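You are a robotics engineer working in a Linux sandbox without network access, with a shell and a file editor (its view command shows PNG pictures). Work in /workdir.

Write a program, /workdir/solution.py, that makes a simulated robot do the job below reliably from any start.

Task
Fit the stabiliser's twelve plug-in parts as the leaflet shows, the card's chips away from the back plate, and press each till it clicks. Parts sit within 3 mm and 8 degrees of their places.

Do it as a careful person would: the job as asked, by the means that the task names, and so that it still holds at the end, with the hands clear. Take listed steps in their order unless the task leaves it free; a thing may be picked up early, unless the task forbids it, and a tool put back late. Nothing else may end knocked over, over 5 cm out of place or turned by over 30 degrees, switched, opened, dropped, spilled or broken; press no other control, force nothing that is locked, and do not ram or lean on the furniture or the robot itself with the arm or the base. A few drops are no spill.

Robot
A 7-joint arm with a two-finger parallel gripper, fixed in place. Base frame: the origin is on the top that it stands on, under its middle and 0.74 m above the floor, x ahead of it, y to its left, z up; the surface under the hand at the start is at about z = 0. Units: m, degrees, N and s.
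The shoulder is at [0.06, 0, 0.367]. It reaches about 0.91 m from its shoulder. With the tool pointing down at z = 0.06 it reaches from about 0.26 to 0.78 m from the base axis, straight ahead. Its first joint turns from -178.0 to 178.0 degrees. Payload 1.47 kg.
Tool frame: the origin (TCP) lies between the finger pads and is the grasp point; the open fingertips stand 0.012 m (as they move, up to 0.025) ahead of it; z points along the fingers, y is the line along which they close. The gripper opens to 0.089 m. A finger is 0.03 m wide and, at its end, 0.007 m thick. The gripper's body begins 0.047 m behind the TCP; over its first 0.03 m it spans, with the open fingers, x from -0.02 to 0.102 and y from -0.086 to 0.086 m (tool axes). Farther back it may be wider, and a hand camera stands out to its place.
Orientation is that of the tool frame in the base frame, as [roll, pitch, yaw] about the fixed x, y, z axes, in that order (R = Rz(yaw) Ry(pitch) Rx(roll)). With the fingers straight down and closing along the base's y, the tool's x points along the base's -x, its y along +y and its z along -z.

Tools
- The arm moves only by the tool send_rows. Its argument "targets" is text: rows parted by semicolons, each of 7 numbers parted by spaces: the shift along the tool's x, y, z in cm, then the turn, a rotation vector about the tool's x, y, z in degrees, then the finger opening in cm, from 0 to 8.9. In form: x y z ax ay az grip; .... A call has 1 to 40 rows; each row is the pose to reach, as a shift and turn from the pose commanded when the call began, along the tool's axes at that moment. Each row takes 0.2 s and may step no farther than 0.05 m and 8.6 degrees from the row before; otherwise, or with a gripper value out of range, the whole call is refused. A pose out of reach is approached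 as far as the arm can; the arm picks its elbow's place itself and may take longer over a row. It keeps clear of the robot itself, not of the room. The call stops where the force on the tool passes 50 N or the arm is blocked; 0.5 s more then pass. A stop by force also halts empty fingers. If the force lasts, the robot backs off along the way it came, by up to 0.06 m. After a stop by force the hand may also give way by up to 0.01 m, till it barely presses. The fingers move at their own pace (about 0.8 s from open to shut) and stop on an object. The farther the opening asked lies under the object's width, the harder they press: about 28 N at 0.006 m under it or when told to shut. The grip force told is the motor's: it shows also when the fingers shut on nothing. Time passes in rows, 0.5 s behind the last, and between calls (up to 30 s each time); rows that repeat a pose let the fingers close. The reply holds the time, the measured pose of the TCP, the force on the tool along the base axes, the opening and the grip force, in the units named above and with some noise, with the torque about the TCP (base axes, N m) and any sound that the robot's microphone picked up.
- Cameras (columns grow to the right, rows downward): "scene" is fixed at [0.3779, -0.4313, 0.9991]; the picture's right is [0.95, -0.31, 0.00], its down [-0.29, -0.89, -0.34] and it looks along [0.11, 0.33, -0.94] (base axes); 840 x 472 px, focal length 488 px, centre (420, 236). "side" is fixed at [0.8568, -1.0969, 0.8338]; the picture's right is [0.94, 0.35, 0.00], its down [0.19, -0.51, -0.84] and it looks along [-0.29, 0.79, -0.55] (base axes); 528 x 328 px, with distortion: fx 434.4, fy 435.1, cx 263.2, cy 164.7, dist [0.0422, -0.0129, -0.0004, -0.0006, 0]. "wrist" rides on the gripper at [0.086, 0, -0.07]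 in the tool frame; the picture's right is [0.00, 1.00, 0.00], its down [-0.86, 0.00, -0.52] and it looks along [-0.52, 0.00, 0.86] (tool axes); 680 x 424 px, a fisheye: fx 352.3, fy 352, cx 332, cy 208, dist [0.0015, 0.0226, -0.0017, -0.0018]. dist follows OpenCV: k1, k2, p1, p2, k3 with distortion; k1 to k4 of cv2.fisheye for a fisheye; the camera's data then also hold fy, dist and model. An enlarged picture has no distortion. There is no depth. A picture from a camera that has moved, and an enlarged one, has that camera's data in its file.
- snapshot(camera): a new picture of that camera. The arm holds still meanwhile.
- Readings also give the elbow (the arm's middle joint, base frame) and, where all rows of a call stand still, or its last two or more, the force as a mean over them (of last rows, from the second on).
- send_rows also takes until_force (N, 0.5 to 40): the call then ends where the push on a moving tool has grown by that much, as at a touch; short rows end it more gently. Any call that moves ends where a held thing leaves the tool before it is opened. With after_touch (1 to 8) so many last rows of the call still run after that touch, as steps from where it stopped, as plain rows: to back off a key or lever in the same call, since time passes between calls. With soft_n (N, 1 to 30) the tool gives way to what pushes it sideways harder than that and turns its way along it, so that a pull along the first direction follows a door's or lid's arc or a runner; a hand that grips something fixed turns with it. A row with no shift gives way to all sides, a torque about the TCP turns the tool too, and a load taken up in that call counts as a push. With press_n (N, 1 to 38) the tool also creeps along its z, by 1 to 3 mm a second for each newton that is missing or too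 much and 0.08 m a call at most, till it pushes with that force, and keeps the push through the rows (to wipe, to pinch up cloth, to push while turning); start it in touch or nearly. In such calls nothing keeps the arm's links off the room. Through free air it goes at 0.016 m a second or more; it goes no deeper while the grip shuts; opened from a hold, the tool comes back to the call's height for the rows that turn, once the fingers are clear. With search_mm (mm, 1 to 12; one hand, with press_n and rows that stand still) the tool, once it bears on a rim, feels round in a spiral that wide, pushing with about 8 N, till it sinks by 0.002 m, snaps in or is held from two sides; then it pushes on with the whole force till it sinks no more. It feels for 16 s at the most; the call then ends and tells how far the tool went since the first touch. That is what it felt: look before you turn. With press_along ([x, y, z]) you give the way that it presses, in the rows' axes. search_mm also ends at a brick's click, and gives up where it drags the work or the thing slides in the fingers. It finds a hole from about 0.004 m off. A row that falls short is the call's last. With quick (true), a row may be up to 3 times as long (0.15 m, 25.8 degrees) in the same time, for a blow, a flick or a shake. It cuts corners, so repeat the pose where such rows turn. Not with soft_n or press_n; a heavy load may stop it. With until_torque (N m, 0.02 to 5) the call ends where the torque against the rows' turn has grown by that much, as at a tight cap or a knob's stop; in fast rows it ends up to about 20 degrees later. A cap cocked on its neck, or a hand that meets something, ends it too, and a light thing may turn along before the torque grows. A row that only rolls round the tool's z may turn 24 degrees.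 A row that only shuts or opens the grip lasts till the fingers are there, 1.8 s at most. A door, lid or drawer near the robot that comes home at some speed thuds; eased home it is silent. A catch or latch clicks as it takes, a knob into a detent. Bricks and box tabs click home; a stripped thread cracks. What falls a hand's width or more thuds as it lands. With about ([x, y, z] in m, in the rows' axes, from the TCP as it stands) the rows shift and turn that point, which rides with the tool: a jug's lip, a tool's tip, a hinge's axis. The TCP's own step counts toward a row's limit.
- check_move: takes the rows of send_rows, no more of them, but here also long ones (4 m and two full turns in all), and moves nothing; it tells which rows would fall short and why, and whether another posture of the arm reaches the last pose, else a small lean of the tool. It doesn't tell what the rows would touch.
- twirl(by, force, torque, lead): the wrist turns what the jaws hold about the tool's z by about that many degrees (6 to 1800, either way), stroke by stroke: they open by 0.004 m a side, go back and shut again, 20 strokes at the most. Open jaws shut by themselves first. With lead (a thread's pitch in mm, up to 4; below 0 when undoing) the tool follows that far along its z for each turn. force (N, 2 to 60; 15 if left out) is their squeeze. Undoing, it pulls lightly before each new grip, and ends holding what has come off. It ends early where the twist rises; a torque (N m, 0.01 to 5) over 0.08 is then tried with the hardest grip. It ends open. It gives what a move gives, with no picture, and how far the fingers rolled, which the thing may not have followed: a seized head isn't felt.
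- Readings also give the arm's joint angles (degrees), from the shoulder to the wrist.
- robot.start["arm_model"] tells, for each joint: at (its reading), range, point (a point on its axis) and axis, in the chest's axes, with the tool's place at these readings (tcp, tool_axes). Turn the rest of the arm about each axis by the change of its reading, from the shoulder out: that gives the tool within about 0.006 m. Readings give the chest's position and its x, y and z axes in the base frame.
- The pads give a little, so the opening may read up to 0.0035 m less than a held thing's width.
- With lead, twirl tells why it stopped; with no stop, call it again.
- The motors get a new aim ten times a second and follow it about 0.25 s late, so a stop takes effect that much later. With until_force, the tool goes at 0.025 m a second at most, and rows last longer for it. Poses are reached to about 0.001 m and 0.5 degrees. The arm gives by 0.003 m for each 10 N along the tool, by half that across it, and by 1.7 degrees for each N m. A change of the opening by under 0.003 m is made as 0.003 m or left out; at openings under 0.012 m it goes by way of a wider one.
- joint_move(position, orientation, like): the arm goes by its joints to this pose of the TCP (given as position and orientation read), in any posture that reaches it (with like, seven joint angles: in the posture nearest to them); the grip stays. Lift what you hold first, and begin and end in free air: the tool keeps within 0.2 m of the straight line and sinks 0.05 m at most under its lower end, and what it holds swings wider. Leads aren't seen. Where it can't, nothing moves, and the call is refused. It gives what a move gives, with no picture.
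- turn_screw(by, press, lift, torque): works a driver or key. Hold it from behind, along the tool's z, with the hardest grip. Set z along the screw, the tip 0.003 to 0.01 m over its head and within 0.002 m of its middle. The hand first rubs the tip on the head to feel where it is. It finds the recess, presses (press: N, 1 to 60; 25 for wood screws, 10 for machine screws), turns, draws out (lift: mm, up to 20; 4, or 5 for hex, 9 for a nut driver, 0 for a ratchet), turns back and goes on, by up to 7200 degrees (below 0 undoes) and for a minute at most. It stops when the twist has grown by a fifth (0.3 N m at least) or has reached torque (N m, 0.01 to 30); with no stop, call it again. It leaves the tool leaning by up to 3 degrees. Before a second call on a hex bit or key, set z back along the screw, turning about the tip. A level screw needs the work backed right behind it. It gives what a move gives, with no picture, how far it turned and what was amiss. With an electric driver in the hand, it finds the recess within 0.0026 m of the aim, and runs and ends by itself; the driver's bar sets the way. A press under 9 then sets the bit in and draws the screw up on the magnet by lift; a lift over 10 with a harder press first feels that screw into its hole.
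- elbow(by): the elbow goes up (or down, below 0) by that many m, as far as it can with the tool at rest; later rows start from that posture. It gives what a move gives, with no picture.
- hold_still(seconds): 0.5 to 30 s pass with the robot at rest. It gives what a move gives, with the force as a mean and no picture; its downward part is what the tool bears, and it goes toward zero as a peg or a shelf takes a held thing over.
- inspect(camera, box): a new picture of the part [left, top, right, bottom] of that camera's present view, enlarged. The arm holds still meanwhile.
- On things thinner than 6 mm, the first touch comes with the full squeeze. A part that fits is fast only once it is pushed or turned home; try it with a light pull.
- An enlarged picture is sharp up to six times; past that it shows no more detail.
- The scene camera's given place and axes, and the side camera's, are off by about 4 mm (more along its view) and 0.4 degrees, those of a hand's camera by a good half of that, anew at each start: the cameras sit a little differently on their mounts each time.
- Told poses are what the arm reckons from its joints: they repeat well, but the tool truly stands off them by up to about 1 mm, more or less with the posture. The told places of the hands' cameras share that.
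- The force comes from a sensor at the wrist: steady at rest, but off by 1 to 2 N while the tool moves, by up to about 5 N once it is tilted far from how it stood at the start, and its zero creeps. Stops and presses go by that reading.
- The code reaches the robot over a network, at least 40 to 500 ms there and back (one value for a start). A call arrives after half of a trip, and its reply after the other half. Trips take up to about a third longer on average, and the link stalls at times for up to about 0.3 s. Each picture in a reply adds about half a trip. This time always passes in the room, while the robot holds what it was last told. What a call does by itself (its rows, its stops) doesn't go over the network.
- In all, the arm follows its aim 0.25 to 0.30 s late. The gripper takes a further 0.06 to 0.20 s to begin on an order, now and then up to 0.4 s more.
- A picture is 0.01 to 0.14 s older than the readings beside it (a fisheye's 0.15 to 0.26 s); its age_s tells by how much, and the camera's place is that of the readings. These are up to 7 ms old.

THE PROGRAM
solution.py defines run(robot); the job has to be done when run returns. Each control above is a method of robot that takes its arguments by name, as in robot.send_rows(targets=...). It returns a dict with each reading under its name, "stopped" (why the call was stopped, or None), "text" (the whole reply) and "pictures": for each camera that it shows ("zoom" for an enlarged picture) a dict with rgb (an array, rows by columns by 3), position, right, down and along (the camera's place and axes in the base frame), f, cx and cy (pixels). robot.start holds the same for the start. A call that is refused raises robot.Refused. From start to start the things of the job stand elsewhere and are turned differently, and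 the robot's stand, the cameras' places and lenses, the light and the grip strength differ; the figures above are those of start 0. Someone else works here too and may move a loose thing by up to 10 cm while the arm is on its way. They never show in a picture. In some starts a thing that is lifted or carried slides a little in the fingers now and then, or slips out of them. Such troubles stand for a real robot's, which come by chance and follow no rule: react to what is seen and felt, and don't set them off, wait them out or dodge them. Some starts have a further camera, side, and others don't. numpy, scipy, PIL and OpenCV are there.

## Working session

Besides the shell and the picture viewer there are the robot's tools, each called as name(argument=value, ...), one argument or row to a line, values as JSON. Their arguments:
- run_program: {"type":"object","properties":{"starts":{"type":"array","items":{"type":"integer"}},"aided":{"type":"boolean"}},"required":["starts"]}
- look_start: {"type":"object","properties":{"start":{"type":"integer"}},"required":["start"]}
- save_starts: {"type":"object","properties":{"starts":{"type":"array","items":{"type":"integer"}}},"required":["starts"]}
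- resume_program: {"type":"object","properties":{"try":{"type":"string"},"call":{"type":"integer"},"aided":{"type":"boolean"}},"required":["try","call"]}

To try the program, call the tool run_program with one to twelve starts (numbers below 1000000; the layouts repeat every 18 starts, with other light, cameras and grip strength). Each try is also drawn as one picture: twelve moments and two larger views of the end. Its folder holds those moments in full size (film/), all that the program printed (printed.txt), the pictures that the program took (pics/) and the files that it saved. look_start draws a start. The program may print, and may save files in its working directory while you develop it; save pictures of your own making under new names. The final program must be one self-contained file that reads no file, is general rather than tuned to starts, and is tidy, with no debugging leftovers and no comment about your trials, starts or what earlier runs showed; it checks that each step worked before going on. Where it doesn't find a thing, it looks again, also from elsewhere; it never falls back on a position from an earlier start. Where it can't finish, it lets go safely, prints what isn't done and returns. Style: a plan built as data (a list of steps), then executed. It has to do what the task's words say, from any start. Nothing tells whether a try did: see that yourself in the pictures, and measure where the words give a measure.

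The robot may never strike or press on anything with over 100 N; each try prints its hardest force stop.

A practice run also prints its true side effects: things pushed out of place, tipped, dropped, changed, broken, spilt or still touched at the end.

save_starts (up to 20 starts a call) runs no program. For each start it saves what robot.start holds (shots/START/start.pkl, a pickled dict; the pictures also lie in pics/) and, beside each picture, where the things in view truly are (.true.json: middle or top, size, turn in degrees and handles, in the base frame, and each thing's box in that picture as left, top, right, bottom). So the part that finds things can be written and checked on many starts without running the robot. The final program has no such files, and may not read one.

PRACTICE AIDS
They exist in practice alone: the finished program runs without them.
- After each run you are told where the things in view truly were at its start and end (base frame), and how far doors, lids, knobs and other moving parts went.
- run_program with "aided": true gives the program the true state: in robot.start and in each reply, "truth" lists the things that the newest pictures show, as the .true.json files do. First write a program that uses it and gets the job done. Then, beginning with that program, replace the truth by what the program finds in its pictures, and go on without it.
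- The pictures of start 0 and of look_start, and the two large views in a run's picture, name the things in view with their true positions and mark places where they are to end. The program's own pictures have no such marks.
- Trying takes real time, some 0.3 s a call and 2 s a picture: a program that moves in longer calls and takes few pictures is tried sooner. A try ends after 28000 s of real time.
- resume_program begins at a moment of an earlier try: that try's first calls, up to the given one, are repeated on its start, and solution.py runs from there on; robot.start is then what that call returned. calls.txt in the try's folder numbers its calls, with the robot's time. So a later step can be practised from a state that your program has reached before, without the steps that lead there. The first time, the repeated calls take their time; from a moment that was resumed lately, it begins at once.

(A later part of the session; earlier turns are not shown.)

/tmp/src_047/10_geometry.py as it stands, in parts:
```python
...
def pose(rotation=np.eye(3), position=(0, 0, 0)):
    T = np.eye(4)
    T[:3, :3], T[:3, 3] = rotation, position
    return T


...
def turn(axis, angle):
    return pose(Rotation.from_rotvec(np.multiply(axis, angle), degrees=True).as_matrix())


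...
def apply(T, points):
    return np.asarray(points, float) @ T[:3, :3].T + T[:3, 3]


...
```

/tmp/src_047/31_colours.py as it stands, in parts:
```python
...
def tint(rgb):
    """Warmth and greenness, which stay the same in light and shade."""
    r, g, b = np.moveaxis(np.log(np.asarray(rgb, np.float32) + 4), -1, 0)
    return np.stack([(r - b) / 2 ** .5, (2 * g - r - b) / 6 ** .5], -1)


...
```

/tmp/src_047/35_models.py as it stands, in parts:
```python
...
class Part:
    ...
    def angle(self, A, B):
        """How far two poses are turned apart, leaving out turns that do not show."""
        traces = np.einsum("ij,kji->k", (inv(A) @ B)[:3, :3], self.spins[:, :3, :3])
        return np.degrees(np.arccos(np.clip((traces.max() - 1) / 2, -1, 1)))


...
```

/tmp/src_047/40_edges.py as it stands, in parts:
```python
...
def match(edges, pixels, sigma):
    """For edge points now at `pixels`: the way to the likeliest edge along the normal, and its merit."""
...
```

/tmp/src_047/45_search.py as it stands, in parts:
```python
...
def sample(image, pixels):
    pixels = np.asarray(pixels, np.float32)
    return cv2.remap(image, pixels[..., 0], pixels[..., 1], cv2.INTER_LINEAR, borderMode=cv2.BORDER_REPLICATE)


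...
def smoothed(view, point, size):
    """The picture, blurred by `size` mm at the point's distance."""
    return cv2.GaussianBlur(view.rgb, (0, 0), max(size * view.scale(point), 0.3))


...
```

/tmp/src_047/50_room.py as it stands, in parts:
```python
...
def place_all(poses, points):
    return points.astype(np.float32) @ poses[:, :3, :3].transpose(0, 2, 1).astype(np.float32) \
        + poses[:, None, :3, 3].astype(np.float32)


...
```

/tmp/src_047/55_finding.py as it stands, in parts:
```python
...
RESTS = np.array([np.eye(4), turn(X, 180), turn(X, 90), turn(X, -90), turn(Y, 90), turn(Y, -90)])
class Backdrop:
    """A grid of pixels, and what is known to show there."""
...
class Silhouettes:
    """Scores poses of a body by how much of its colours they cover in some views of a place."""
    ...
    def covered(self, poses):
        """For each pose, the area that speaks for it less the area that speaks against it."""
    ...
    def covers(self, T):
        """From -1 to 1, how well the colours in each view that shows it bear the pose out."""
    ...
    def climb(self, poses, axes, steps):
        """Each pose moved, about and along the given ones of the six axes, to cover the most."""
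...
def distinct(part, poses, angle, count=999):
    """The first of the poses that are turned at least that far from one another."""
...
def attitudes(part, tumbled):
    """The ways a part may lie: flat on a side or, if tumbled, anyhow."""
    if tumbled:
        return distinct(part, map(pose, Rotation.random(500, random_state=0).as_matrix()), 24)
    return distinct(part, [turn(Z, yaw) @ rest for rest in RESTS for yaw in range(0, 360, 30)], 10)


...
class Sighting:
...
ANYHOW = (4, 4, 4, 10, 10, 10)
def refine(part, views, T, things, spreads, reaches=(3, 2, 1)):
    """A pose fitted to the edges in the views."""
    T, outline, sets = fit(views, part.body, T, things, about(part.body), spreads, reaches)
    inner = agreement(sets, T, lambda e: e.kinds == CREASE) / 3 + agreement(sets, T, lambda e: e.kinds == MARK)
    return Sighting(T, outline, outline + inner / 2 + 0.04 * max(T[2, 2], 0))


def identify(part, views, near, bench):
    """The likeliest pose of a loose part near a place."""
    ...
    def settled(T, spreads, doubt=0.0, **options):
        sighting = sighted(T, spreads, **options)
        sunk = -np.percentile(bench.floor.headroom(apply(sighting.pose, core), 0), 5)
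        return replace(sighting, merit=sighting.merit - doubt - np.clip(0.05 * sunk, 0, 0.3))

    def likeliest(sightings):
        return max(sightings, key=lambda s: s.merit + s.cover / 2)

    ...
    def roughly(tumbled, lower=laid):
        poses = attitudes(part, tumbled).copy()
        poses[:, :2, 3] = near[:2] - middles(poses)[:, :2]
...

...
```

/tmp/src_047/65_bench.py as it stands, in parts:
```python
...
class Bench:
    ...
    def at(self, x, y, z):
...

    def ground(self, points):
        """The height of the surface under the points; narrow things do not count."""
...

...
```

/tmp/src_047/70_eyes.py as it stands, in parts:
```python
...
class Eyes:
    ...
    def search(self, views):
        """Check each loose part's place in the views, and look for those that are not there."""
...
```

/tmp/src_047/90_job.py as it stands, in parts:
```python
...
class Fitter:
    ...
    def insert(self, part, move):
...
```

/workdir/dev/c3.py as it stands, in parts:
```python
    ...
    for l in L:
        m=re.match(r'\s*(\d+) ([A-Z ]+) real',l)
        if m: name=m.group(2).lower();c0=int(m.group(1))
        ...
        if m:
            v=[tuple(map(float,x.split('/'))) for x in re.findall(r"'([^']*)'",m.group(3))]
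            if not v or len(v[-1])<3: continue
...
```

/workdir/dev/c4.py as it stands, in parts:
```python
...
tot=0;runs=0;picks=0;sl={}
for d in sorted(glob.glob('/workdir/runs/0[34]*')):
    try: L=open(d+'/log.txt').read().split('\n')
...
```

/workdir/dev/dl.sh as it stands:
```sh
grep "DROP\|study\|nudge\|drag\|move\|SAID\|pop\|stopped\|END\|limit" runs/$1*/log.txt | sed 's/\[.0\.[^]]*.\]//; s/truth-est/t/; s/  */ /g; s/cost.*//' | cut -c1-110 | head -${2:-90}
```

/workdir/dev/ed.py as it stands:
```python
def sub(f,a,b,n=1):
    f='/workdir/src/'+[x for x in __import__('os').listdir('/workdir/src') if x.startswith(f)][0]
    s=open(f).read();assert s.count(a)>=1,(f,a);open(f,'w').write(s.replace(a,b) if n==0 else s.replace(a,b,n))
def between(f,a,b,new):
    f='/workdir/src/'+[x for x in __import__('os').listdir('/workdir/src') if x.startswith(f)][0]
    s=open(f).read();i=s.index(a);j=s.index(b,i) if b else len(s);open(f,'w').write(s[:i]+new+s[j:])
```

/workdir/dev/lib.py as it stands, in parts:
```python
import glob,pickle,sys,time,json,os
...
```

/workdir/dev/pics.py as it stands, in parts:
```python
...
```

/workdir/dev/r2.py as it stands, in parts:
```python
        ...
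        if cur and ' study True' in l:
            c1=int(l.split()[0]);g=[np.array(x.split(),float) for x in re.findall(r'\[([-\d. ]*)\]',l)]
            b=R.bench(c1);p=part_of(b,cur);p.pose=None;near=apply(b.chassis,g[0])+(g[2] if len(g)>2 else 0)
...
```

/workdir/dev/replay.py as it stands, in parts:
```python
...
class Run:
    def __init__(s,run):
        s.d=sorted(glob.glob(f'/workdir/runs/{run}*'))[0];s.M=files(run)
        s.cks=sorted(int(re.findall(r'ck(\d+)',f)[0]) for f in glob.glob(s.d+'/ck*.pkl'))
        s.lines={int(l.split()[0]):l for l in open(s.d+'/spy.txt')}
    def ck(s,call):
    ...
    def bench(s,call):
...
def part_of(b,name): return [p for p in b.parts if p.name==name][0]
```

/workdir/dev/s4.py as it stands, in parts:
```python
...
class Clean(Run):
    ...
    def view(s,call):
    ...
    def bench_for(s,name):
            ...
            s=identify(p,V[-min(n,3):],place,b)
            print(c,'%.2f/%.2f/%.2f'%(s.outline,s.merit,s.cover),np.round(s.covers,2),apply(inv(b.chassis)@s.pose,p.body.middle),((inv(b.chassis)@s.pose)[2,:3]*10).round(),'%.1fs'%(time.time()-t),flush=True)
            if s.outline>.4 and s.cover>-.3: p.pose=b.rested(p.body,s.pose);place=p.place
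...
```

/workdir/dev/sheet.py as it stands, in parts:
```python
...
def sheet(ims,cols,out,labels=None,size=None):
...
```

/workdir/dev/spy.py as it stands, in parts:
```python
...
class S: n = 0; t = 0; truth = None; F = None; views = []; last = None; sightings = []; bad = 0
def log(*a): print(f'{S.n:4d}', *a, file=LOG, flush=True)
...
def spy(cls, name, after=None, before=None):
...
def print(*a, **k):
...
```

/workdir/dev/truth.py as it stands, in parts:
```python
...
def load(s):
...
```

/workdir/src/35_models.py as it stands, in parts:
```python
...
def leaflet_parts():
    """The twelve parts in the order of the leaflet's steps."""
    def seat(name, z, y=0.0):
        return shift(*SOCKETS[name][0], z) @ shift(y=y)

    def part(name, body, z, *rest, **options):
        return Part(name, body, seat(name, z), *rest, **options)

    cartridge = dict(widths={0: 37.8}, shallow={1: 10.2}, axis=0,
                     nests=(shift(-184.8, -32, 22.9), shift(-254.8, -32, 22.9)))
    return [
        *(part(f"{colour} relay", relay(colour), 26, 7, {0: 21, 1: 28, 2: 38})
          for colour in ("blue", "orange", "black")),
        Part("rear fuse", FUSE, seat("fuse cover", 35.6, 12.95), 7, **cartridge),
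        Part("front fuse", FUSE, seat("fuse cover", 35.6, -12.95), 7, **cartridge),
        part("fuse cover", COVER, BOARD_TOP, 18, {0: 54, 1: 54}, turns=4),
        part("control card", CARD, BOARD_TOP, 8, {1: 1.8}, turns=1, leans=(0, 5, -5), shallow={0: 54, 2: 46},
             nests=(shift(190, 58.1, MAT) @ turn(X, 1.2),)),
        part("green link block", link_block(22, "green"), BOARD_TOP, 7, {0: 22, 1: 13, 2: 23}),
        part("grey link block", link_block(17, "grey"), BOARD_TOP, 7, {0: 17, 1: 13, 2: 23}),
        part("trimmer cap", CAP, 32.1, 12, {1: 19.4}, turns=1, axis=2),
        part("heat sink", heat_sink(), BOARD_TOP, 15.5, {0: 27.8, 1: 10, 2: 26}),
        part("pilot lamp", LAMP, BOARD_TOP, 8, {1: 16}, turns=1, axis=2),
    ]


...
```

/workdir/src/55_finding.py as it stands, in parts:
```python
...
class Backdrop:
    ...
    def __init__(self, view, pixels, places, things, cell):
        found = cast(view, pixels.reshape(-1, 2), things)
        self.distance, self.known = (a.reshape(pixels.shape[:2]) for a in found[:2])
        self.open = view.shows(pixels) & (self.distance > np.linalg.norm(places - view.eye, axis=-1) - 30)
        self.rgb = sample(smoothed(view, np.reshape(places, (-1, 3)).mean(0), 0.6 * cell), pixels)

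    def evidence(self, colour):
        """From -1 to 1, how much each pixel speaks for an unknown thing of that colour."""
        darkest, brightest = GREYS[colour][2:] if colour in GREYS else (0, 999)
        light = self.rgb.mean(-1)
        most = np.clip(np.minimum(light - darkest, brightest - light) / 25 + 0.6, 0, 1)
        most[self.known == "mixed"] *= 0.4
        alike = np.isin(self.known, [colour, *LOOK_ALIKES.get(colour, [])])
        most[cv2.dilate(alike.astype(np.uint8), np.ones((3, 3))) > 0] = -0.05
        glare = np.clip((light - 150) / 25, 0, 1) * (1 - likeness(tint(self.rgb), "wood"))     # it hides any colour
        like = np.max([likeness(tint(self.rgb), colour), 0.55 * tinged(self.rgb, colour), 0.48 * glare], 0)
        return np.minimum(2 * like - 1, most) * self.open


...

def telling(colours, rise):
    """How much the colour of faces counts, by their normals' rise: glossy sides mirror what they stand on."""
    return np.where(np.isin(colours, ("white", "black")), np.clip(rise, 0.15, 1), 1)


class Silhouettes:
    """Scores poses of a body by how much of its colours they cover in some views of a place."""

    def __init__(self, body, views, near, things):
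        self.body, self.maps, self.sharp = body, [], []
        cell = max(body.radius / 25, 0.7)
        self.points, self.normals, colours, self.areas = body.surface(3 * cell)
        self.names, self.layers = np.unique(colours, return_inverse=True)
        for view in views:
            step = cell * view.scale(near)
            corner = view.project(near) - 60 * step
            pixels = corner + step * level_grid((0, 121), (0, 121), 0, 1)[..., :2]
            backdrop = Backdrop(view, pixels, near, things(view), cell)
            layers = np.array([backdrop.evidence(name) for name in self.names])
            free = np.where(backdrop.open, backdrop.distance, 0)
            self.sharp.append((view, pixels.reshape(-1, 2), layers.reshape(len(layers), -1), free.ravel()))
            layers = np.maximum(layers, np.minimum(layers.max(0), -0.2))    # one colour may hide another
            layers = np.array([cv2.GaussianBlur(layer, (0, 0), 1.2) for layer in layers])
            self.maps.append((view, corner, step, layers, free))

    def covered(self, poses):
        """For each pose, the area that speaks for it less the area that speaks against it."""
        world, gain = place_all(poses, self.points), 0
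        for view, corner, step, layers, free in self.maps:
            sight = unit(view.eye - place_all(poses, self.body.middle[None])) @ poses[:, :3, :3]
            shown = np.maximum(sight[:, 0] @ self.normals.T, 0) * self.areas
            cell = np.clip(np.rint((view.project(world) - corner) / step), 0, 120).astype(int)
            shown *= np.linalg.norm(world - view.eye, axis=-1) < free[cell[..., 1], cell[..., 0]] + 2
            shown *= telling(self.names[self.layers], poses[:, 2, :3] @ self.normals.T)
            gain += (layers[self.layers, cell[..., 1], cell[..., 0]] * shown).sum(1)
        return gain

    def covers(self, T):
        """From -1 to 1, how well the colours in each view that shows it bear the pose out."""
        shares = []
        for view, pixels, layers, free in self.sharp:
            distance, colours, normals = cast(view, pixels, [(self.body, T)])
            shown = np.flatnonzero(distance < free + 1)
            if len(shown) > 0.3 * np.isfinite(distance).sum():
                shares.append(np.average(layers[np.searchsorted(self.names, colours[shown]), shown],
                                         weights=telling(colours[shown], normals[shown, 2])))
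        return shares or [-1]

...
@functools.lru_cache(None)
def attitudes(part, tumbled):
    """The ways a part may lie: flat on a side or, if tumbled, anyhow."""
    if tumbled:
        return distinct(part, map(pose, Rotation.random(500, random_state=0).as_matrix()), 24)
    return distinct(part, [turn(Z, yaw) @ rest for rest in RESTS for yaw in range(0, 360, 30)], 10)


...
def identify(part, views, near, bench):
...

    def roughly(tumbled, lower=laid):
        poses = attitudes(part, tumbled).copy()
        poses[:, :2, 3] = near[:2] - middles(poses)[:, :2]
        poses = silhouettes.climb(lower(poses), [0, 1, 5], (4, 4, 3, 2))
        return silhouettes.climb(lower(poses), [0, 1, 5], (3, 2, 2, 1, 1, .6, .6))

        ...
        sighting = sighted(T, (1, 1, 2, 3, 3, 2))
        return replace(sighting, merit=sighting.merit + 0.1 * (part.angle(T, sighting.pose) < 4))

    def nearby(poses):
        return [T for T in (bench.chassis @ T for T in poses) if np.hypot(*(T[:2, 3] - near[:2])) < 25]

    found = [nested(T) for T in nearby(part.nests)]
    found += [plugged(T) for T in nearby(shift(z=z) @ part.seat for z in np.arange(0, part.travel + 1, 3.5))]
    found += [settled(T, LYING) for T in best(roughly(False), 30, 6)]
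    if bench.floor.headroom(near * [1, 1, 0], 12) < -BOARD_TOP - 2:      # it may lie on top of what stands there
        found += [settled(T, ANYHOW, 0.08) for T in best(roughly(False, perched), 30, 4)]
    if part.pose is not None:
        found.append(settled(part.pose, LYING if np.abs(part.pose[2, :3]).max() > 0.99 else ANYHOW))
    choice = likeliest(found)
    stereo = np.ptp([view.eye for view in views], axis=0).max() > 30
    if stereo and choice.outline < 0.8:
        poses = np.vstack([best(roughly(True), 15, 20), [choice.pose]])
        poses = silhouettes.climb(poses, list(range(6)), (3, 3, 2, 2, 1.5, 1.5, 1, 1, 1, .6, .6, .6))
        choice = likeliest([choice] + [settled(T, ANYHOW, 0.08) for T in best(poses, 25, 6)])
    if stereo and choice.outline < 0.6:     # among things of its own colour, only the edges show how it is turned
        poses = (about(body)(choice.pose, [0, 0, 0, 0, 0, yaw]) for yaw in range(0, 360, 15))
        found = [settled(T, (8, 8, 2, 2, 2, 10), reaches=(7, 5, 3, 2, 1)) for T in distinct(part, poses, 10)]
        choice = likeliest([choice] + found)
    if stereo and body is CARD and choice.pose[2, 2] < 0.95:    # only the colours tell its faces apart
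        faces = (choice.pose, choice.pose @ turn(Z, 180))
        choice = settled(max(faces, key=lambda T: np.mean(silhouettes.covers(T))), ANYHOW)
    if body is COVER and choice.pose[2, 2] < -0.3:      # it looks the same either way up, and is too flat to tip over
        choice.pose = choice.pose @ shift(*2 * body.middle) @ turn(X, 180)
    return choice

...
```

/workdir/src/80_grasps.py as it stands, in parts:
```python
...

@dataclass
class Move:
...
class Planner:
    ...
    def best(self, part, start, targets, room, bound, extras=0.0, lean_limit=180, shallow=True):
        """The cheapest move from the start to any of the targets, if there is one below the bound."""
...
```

View /workdir/dev/out.png

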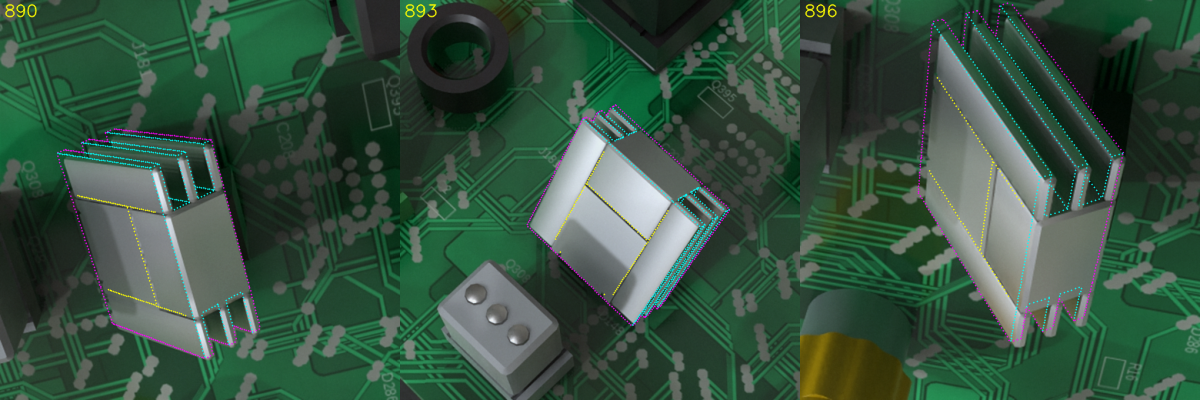

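```bash
cd /workdir/dev; cat > s8.py <<'E'
from s4 import *
R=Clean('048_start223','049_start223')
_ev=Backdrop.evidence
def evidence(self,colour):
    e=_ev(self,colour)
    if colour=='white':
        pale=np.clip((0.3-np.linalg.norm(tint(self.rgb),axis=-1))/0.07,-1,1)*np.clip((self.rgb.mean(-1)-35)/25,0,1)
        e=np.where((self.known=='green')&self.open,np.maximum(e,np.where(pale>0,0.6*pale,pale)),e)
    return e
b,p=R.bench_for('heat sink')
t=time.time()
cube=[pose(r) for r in Rotation.create_group('O').as_matrix()]
A0=distinct(p,[turn(Z,y)@turn(X,a)@c for y in range(0,360,20) for a in (22,45) for c in cube],10);print(len(A0),time.time()-t)
for ev in (_ev,evidence):
  Backdrop.evidence=ev
  for C,near,k in (([707,711],(38,-59,37),707),([707,711,714],(38,-59,37),707),([806,810,813],(38,-59,37),707),([849,852],(38,-59,37),707),([890,893],(40,-43,42),890),([890,893,896],(40,-43,42),890)):
    V=[R.view(c) for c in C];things=functools.partial(b.in_sight,without=p);true=pickle.load(open(f'/tmp/true{k}.pkl','rb'))
    near=b.at(*near);S=Silhouettes(p.body,V,near,things);t=time.time()
    mid=lambda P:place_all(P,p.body.middle[None])[:,0]
    def laid(P):
        P[:,2,3]+=b.ground(mid(P))-place_all(P,p.body.points)[...,2].min(1);return P
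    A=A0.copy();A[:,:2,3]=near[:2]-mid(A)[:,:2]
    A=S.climb(laid(A),[0,1,5],(4,4,3,2));A=S.climb(laid(A),[0,1,5],(3,2,2,1,1,.6,.6))
    g=S.covered(A);A=distinct(p,A[np.argsort(-g)],15,40)
    err=[(round(p.angle(T,true)),round(float(np.linalg.norm(apply(T,p.body.middle)-apply(true,p.body.middle))),1)) for T in A]
    t1=time.time()-t
    f=[refine(p,V,T,things,ANYHOW).merit for T in A[:30]]
    print(C,'true',S.covered(true[None]),np.round(S.covers(true),2),'best',g.max().round(),[(i,e) for i,e in enumerate(err) if e[0]<25],'merits',[(i,round(m,2)) for i,m in enumerate(f) if m>.95],'%.1f %.1f'%(t1,time.time()-t-t1),flush=True)
E
timeout 570 python3 -u s8.py
```

```text
324 1.7031669616699219
[707, 711] true [-184.3] [-0.4  0.1] best 62.0 [] merits [] 3.5 2.8
[707, 711, 714] true [-191.6] [-0.4  0.1  0. ] best 116.0 [(20, (16, 3.9))] merits [] 5.0 4.3
[806, 810, 813] true [-211.9] [-0.4  0.1  0. ] best 97.0 [(25, (15, 4.2))] merits [(25, np.float64(1.01))] 4.7 4.5
[849, 852] true [-5.8] [-0.2  0.2] best 292.0 [] merits [] 3.5 3.3
[890, 893] true [665.5] [0.3 0.7] best 960.0 [(8, (10, 0.6)), (28, (14, 1.8))] merits [(8, np.float64(1.26)), (9, np.float64(1.16)), (28, np.float64(0.99))] 4.2 3.2
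[890, 893, 896] true [787.7] [0.3 0.7 0.3] best 983.0 [(6, (11, 1.2)), (21, (17, 1.4)), (24, (14, 1.5)), (27, (22, 2.1))] merits [(6, np.float64(1.18)), (7, np.float64(1.05))] 5.1 5.0
[707, 711] true [650.6] [0.4 0.4] best 1057.0 [(14, (9, 0.4))] merits [(14, np.float64(1.26)), (15, np.float64(1.08))] 3.6 3.0
[707, 711, 714] true [802.5] [0.4 0.4 0.5] best 1349.0 [(23, (9, 0.5))] merits [(22, np.float64(0.97)), (23, np.float64(1.13))] 5.1 4.6
[806, 810, 813] true [798.6] [0.4 0.4 0.5] best 1340.0 [(22, (9, 0.5))] merits [(22, np.float64(1.14))] 5.0 4.6
[849, 852] true [693.3] [0.4 0.4] best 1136.0 [(12, (9, 0.3))] merits [(12, np.float64(1.23)), (13, np.float64(1.09))] 3.5 3.3
[890, 893] true [981.6] [0.7 0.9] best 1721.0 [(21, (10, 1.1))] merits [(20, np.float64(1.1)), (21, np.float64(1.28))] 3.5 3.8
[890, 893, 896] true [1248.7] [0.7 0.9 0.6] best 2130.0 [(26, (10, 1.5)), (28, (19, 2.7))] merits [(26, np.float64(1.24)), (27, np.float64(1.08))] 4.7 5.1
```

```bash
cd /workdir/dev; cat > s9.py <<'E'
from s4 import *
import lib
R=Clean('048_start223','049_start223')
_ev=Backdrop.evidence
def evidence(self,colour):
    e=_ev(self,colour)
    if colour=='white':
        pale=np.clip((0.3-np.linalg.norm(tint(self.rgb),axis=-1))/0.07,-1,1)*np.clip((self.rgb.mean(-1)-35)/25,0,1)
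        e=np.where((self.known=='green')&self.open,np.maximum(e,np.where(pale>0,0.6*pale,pale)),e)
    return e
Backdrop.evidence=evidence
lib.telling=lambda c,r:np.ones(np.shape(r))
b,p=R.bench_for('heat sink')
t=time.time()
cube=[pose(r) for r in Rotation.create_group('O').as_matrix()]
A0=distinct(p,[turn(Z,y)@turn(X,a)@c for y in range(0,360,20) for a in (22,45) for c in cube],10);print(len(A0),time.time()-t)
for C,near,k in (([707,711],(38,-59,37),707),([707,711,714],(38,-59,37),707),([806,810,813],(38,-59,37),707),([849,852],(38,-59,37),707),([890,893],(40,-43,42),890),([890,893,896],(40,-43,42),890)):
    V=[R.view(c) for c in C];things=functools.partial(b.in_sight,without=p);true=pickle.load(open(f'/tmp/true{k}.pkl','rb'))
    near=b.at(*near);S=Silhouettes(p.body,V,near,things);t=time.time()
    mid=lambda P:place_all(P,p.body.middle[None])[:,0]
    def laid(P):
        P[:,2,3]+=b.ground(mid(P))-place_all(P,p.body.points)[...,2].min(1);return P
    A=A0.copy();A[:,:2,3]=near[:2]-mid(A)[:,:2]
    A=S.climb(laid(A),[0,1,5],(4,4,3,2));A=S.climb(laid(A),[0,1,5],(3,2,2,1,1,.6,.6))
    g=S.covered(A);A=distinct(p,A[np.argsort(-g)],15,40)
    err=[(round(p.angle(T,true)),round(float(np.linalg.norm(apply(T,p.body.middle)-apply(true,p.body.middle))),1)) for T in A]
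    t1=time.time()-t
    f=[refine(p,V,T,things,ANYHOW).merit for T in A[:30]]
    s=identify(p,V,near,b)
    print(C,'true',S.covered(true[None]),np.round(S.covers(true),2),'best',g.max().round(),[(i,e) for i,e in enumerate(err) if e[0]<25],'merits',[(i,round(float(m),2)) for i,m in enumerate(f) if m>.95],'identify %.2f %.0f'%(s.merit,p.angle(s.pose,true)),flush=True)
E
timeout 570 python3 -u s9.py
```

```text
324 1.737633466720581
[707, 711] true [1089.] [0.4 0.4] best 1166.0 [(2, (9, 0.4)), (18, (16, 1.3)), (27, (17, 1.1))] merits [(2, 1.26), (3, 1.08), (18, 1.21), (19, 1.08), (26, 1.01), (27, 1.13)] identify 1.07 19
[707, 711, 714] true [1304.3] [0.4 0.4 0.5] best 1497.0 [(4, (9, 0.5)), (33, (16, 1.1)), (38, (17, 1.4))] merits [(4, 1.13), (5, 0.97)] identify 0.77 97
[806, 810, 813] true [1298.1] [0.4 0.4 0.5] best 1487.0 [(5, (10, 0.3)), (33, (15, 1.1))] merits [(5, 1.12)] identify 0.86 90
[849, 852] true [1165.8] [0.4 0.4] best 1252.0 [(3, (10, 1.1)), (15, (16, 1.4))] merits [(2, 1.07), (3, 1.21), (14, 1.05), (15, 1.18)] identify 1.21 6
[890, 893] true [1682.1] [0.7 0.9] best 1891.0 [(7, (10, 1.1))] merits [(6, 1.1), (7, 1.28)] identify 0.89 106
[890, 893, 896] true [2130.3] [0.7 0.9 0.5] best 2341.0 [(2, (10, 1.3)), (36, (14, 1.2))] merits [(2, 1.24), (3, 1.08)] identify 0.91 88
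```

```bash
cd /workdir; rm -rf /tmp/src_049; cp -r src /tmp/src_049; grep -n "telling\|attitudes(\|roughly" src/*.py | cut -c1-140; python3 - <<'E'
import sys
sys.path.insert(0,'/workdir/dev')
from ed import *
sub('55','''        self.rgb = sample(smoothed(view, np.reshape(places, (-1, 3)).mean(0), 0.6 * cell), pixels)
''','''        self.rgb = sample(smoothed(view, np.reshape(places, (-1, 3)).mean(0), 0.6 * cell), pixels)
        self.circuit = self.open & (self.known == "green") & (view.tool is not None)    # seen from close by
''')
sub('55','''        return np.minimum(2 * like - 1, most) * self.open
''','''        speaks = np.minimum(2 * like - 1, most) * self.open
        if colour == "white":       # bare metal is paler than the circuit board that it mirrors
            pale = np.minimum((0.3 - np.linalg.norm(tint(self.rgb), axis=-1)) / 0.1, (light - 35) / 40)
            speaks[self.circuit] = np.maximum(speaks, np.minimum(pale, 0.6))[self.circuit]
        return speaks
''')
between('55','def telling(','class Silhouettes','')
sub('55','''        self.body, self.maps, self.sharp = body, [], []
''','''        self.body, self.maps, self.sharp, self.glossy = body, [], [], ["black", "white"]
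''')
sub('55','''            self.maps.append((view, corner, step, layers, free))

''','''            self.maps.append((view, corner, step, layers, free))
            if backdrop.circuit.sum() > backdrop.open.sum() / 2:
                self.glossy = ["black"]

    def telling(self, colours, rise):
        """How much the colour of faces counts, by their normals' rise: glossy sides mirror what they stand on."""
        return np.where(np.isin(colours, self.glossy), np.clip(rise, 0.15, 1), 1)

''')
sub('55','shown *= telling(','shown *= self.telling(')
sub('55','weights=telling(','weights=self.telling(')
between('55','def attitudes(','@dataclass','''def attitudes(part, kind):
    """The ways a part may lie: "flat" on a side, "leaning" on an edge or "tumbled" anyhow."""
    if kind == "flat":
        return distinct(part, [turn(Z, yaw) @ rest for rest in RESTS for yaw in range(0, 360, 30)], 10)
    if kind == "leaning":
        squares = list(map(pose, Rotation.create_group("O").as_matrix()))
        return distinct(part, [turn(Z, yaw) @ turn(X, lean) @ square
                               for yaw in range(0, 360, 20) for lean in (22, 45) for square in squares], 10)
    return distinct(part, map(pose, Rotation.random(500, random_state=0).as_matrix()), 24)


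''')
sub('55','''    def roughly(tumbled, lower=laid):
        poses = attitudes(part, tumbled).copy()''','''    def roughly(kind, lower=laid):
        poses = attitudes(part, kind).copy()''')
sub('55','roughly(False','roughly("flat"',0)
sub('55','roughly(True','roughly("tumbled"',0)
sub('55','''    if stereo and choice.outline < 0.6:     # among''','''    if stereo and choice.outline < 0.6:
        choice = likeliest([choice] + [settled(T, ANYHOW, 0.08) for T in best(roughly("leaning"), 15, 12)])
    if stereo and choice.outline < 0.6:     # among''')
E
cd dev; timeout 500 python3 -u s4.py
```

```text
src/55_finding.py:49:def telling(colours, rise):
src/55_finding.py:82:            shown *= telling(self.names[self.layers], poses[:, 2, :3] @ self.normals.T)
src/55_finding.py:94:                                         weights=telling(colours[shown], normals[shown, 2])))
src/55_finding.py:119:def attitudes(part, tumbled):
src/55_finding.py:186:    def roughly(tumbled, lower=laid):
src/55_finding.py:187:        poses = attitudes(part, tumbled).copy()
src/55_finding.py:206:    found += [settled(T, LYING) for T in best(roughly(False), 30, 6)]
src/55_finding.py:208:        found += [settled(T, ANYHOW, 0.08) for T in best(roughly(False, perched), 30, 4)]
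src/55_finding.py:214:        poses = np.vstack([best(roughly(True), 15, 20), [choice.pose]])
src/70_eyes.py:75:        """Find the chassis roughly in the scene camera's whole picture."""
707 0.41/0.87/0.30 [0.3] [ 37.4 -54.8  46.2] [ 0. 10.  0.] 1.1s
711 0.60/1.28/0.39 [0.4 0.4] [ 38.1 -54.5  37. ] [-0. -6.  8.] 18.9s
714 0.58/1.22/0.34 [0.4 0.4 0.3] [ 38.1 -54.4  37. ] [-0. -6.  8.] 24.6s
717 0.52/1.14/0.38 [0.4 0.4 0.4] [ 37.4 -54.2  35.7] [-0. -7.  8.] 23.8s
806 0.43/0.89/0.30 [0.3] [ 37.4 -55.   45.9] [ 1. 10. -0.] 1.2s
810 0.60/1.21/0.38 [0.4 0.4] [ 37.9 -54.3  37.2] [-0. -7.  7.] 18.4s
813 0.52/1.14/0.30 [0.3 0.4 0.3] [ 37.6 -54.5  36.9] [ 0. -7.  7.] 23.8s
816 0.57/1.18/0.35 [0.4 0.3 0.5] [ 37.2 -54.7  35.9] [-0. -6.  8.] 23.1s
849 0.50/0.90/0.35 [0.3] [ 37.8 -54.9  44.2] [ 1. 10.  1.] 1.2s
852 0.62/1.14/0.41 [0.4 0.4] [ 38.2 -54.4  37.4] [-0. -7.  7.] 12.8s
890 0.42/0.80/0.42 [0.4] [ 42.7 -42.8  39. ] [-0. 10.  0.] 1.4s
893 0.65/1.19/0.63 [0.6 0.9] [ 41.8 -43.4  36.1] [-0. -6.  8.] 14.8s
896 0.64/1.24/0.44 [0.6 0.9 0.4] [ 41.8 -43.4  35.9] [-0. -6.  8.] 9.5s
```

View /workdir/dev/out.png

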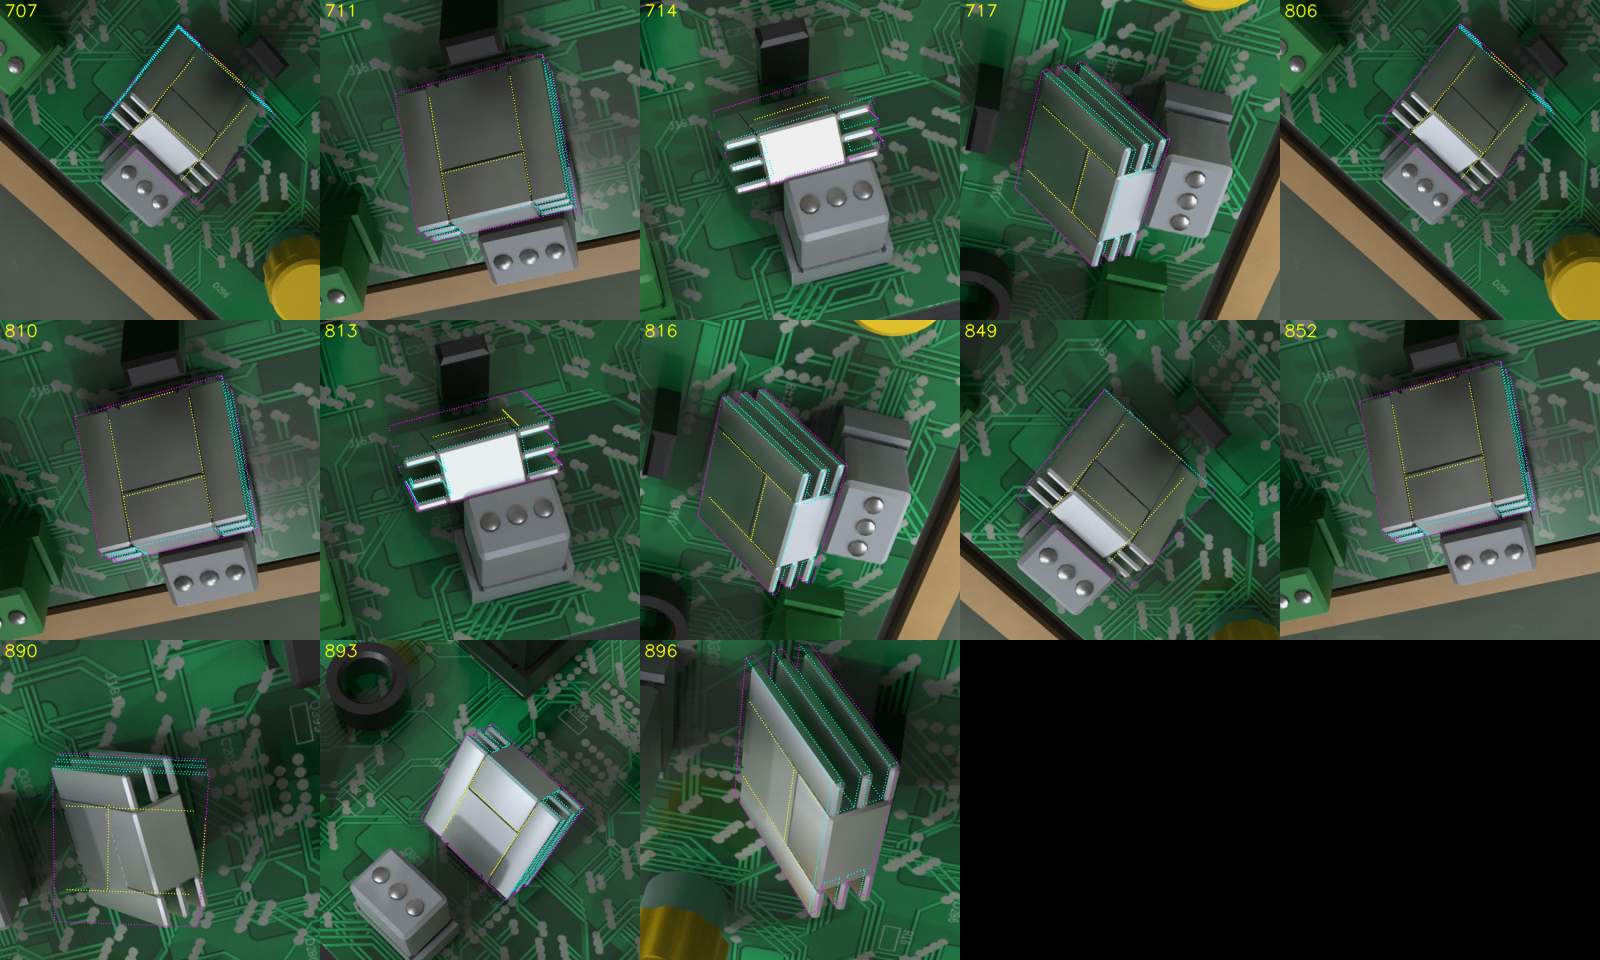

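```bash
cd /workdir/dev; cat > r3.py <<'E'
"""all logged close-ups (also failed) of white parts on the circuit board, or with a weak outline"""
from replay import *
np.set_printoptions(suppress=True,precision=1,linewidth=200)
out=[]
for d in sorted(glob.glob('/workdir/runs/0[34]*')):
    if not os.path.exists(d+'/spy.txt') or not glob.glob(d+'/ck*') or os.path.basename(d)<'030': continue
    R=None;cur=None
    for l in open(d+'/log.txt'):
        m=re.match(r' *(\d+) ([A-Z ]+) real',l)
        if m: cur=m.group(2).lower();c0=int(m.group(1))
        if ' survey' in l or ' sweep' in l: c0=int(l.split()[0])
        if cur and ' study ' in l:
            c1=int(l.split()[0]);g=[np.array(x.split(),float) for x in re.findall(r'\[([-\d. ]*)\]',l)]
            was=re.findall(r"'([^']*)'",l)
            if not was or len(g)<2: continue
            onb=abs(g[0][0])<115 and -95<g[0][1]<40
            if onb and cur in('heat sink','rear fuse','front fuse') or ('True' in l and float(was[-1].split('/')[0])<0.6):
                out.append((os.path.basename(d),c0,c1,cur,g,was[-1],'True' in l))
print(len(out),flush=True)
for run,c0,c1,cur,g,was,ok in out:
    try:
        R=Run(run);b=R.bench(c1);p=part_of(b,cur);p.pose=None;near=apply(b.chassis,g[0])
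        C=[c for c in R.M if c0<c<=c1 and 'wrist' in R.lines[c]][:2];V=[R.view(c) for c in C];t=time.time()
        s=identify(p,V,near+[1,-1,0],b)
    except Exception as e: print(run,c1,'ERR',repr(e)[:60]);continue
    print(run,C,cur,ok,'%.2f/%.2f/%.2f'%(s.outline,s.merit,s.cover),(s.pose[2,:3]*10).round().astype(int),g[1].astype(int),'d',apply(s.pose,p.body.middle)-near,'truth',g[2] if len(g)>2 else '','%.0fs'%(time.time()-t),flush=True)
E
(SRC=/tmp/src_049 timeout 1500 python3 -u r3.py > r3_old.txt 2>&1 &) ; (timeout 1500 python3 -u r3.py > r3_new.txt 2>&1 &); sleep 400; wc -l r3_*.txt; head -1 r3_new.txt
```

```text
   54 r3_new.txt
   54 r3_old.txt
  108 total
53
```

```bash
cd /workdir/dev; python3 - <<'E'
import re
for a,b in list(zip(open('r3_old.txt'),open('r3_new.txt')))[1:]:
    if 'ERR' in a: print(a.strip()); continue
    f=lambda l:re.search(r'(\d\.\d\d)/(-?\d\.\d\d)/(-?\d\.\d\d) (\[[^\]]*\]) (\[[^\]]*\]) d (\[[^\]]*\])',l).groups()
    A,B=f(a),f(b)
    if A[:2]!=B[:2] or A[3]!=B[3]: print(a[:a.index(A[0]+'/')],'/'.join(A[:3]),A[3],A[5],'->','/'.join(B[:3]),B[3],B[5],b[b.index('truth'):].strip())
E
```

```text
037_start2 [269, 272] rear fuse True  0.61/1.05/0.48 [3 9 2] [ 0.1 -0.1 -0. ] -> 0.71/1.15/0.54 [-3 10 -1] [ 0.  -0.2  0.1] truth [-0.  -0.6  0.5] 2s
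037_start5 [300, 304] front fuse True  0.59/1.09/0.46 [-3 -2 -9] [-0.1 -0.1 -0.1] -> 0.66/1.17/0.49 [ 3  1 10] [-0.   0.   0.2] truth [-0.6  0.4 -0.3] 1s
039_start0 [268, 271] rear fuse True  0.57/1.03/0.42 [ 0  0 10] [0. 0. 0.] -> 0.65/0.90/0.69 [ 3  1 10] [-5.4  5.4  0.6] truth [-8.2  7.8  0.8] 1s
039_start10 [395, 398] front fuse True  0.59/1.14/0.84 [ 0  0 10] [-0.1 -0.4 -0.4] -> 0.71/1.16/0.89 [ 0 10  2] [ 0.  -0.5 -0.3] truth [ 0.7  0.2 -0.1] 2s
039_start10 [828, 831] heat sink False  0.53/0.92/-0.37 [ 4 -2  9] [15.1 -6.9 28.1] -> 0.45/0.90/-0.15 [-10   0   0] [23.2  1.4 -0.6] truth [ 5.6 -5.1 22.8] 23s
039_start10 [932, 935] heat sink False  0.54/0.94/-0.69 [-10   0  -1] [10.  -4.8 23.6] -> 0.37/0.84/-0.02 [-10   0   0] [21.1  0.9  0.6] truth [ 5.6 -5.1 22.8] 27s
039_start10 [966, 969] heat sink False  0.40/0.86/-0.00 [-10   0   2] [ 12.9 -13.2  24.1] -> 0.46/0.62/-0.16 [ 0 10  0] [23.  -2.8 -8.5] truth [ 8.8 -3.3 22.6] 23s
039_start13 [281, 284] front fuse True  0.40/0.78/0.25 [ 0 10  0] [-3.5 -5.9 -6.9] -> 0.61/1.00/0.39 [-7  7 -1] [2.5 0.  0.8] truth [3.5 0.4 3.2] 3s
039_start13 [746, 750] heat sink True  0.48/0.85/0.04 [-10   2  -1] [-0.1 -4.8 -1.3] -> 0.58/1.20/-0.18 [ 0  0 10] [-0.1  0.   0.3] truth [ 0.4 -1.6  0.8] 23s
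039_start6 [283, 286] rear fuse True  0.58/1.01/0.60 [-4  1 -9] [ 0. -0.  0.] -> 0.73/1.08/0.62 [-4  9 -1] [ 0.2 -0.   0.6] truth [-0.6  0.6 -0. ] 2s
039_start9 [391, 394] rear fuse True  0.66/1.11/0.65 [ 1 -3  9] [ 0.3 -0.1  0.3] -> 0.63/1.06/0.63 [ 1 10 -2] [0. 0. 0.] truth [0.5 0.9 0.2] 2s
040_start0 [445, 448] front fuse True  0.61/1.01/0.56 [-2  1 10] [ 0.  -0.1 -0.6] -> 0.68/1.01/0.59 [-2 -4 -9] [ 0.  -0.  -0.2] truth [-0.6  0.7  0. ] 1s
040_start10 [590, 593] front fuse True  0.49/0.84/0.35 [ 8  5 -2] [-3.  -0.3 -1.5] -> 0.59/1.13/0.20 [-6  8  0] [-0.  -0.1 -0.1] truth [ 0.  -0.5 -1.2] 4s
040_start10 [1040, 1043] heat sink True  0.77/1.35/0.78 [ 0 10  0] [0.  0.  0.4] -> 0.76/1.35/0.84 [ 0 10  0] [0.  0.  0.4] truth [ 0.6  0.1 -0.2] 5s
040_start2 [265, 268] rear fuse True  0.61/0.92/0.57 [ 2 10 -1] [-0.1 -0.3 -0.6] -> 0.62/1.08/0.61 [-3 10  1] [-0.1  0.1  0.8] truth [0.1 0.1 0.5] 3s
040_start2 [356, 359] front fuse True  0.61/0.94/0.72 [ 1 -1 10] [1.  0.9 4.9] -> 0.74/1.25/0.83 [ 2  2 10] [ 0.1 -0.1  0. ] truth [ 0.2 -0.3  0.4] 1s
040_start2 [374, 377] front fuse True  0.76/1.21/0.79 [-2  2 10] [-0.1 -0.2 -0.4] -> 0.77/1.22/0.84 [-2  2 10] [-0.1 -0.2 -0.4] truth [ 0.3 -0.2  0.1] 1s
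040_start2 [851, 854] heat sink True  0.71/1.35/0.59 [ 0  0 10] [-0.   0.  -0.7] -> 0.46/0.90/0.04 [ 9  2 -3] [ 4.5 -2.3 10.5] truth [-0.3  0.6 -0.1] 19s
040_start5 [770, 774] heat sink True  0.58/0.89/0.19 [  0  -2 -10] [-0.9 -2.7  0.3] -> 0.48/0.74/0.19 [-10  -1   2] [ 2.6  1.2 -1.3] truth [-2.3  1.   1. ] 17s
040_start8 [366, 369] front fuse True  0.72/1.13/0.85 [ -1 -10  -2] [ 0.  -0.2  0.2] -> 0.64/1.10/0.83 [ -1 -10  -1] [0.  0.  0.2] truth [0.2 0.1 0.4] 1s
046_start110 [666, 669] heat sink True  0.66/1.29/0.43 [ 0  0 10] [ 0.  -0.  -0.3] -> 0.65/1.24/0.13 [ 0 -1 10] [ 0.2 -1.3  0.3] truth [ 0.2  0.8 -0.2] 7s
```

```bash
cd /workdir/dev; cat > s10.py <<'E'
from replay import *
ims=[]
for run,C,c1 in (('040_start2',[851,854],854),('040_start5',[770,774],774),('046_start110',[666,669],669)):
    R=Run(run);b=R.bench(c1);p=part_of(b,'heat sink')
    l=[l for l in open(R.d+'/log.txt') if ' study ' in l and int(l.split()[0])>=c1][0];print(l.strip())
    near=b.at(*np.array(re.findall(r'at \[([-\d. ]*)\]',l)[0].split(),float))
    for c in C:
        v=R.view(c);S=Silhouettes(p.body,[v],near,functools.partial(b.in_sight,without=p))
        view,pixels,layers,free=S.sharp[0];print(S.glossy)
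        rgb=sample(smoothed(v,near,0.5),pixels.reshape(121,121,2));st=np.linalg.norm(tint(rgb),axis=-1)
        g=lambda a:cv2.applyColorMap(np.clip(a*255,0,255).astype('u1'),cv2.COLORMAP_JET)[...,::-1]
        ims.append([np.clip(rgb,0,255).astype('u1')[20:101,20:101],g(layers[0].reshape(121,121)/2+.5)[20:101,20:101],g(st/0.6)[20:101,20:101]])
sheet([i[k] for k in range(3) for i in ims],6,'out.png',None,(240,240))
E
timeout 300 python3 -u s10.py
```

```text
854  study True ['0.65/1.28/0.59', '0.71/1.36/0.55'] at [ 45.4 -42.9  36.1] up [ 0  0 10] truth-est [-0.3  0.6 -0.1]
['black']
['black']
774  study True ['0.67/1.13/0.22', '0.65/1.25/0.11'] at [ 36.4 -85.3  34.5] up [-1  0 10] truth-est [-2.3  1.   1. ]
['black', 'white']
['black', 'white']
669  study True ['0.92/1.55/0.74', '0.66/1.29/0.42'] at [ 42.7 -31.6  36.1] up [ 0  0 10] truth-est [ 0.2  0.8 -0.2]
['black']
['black']
```

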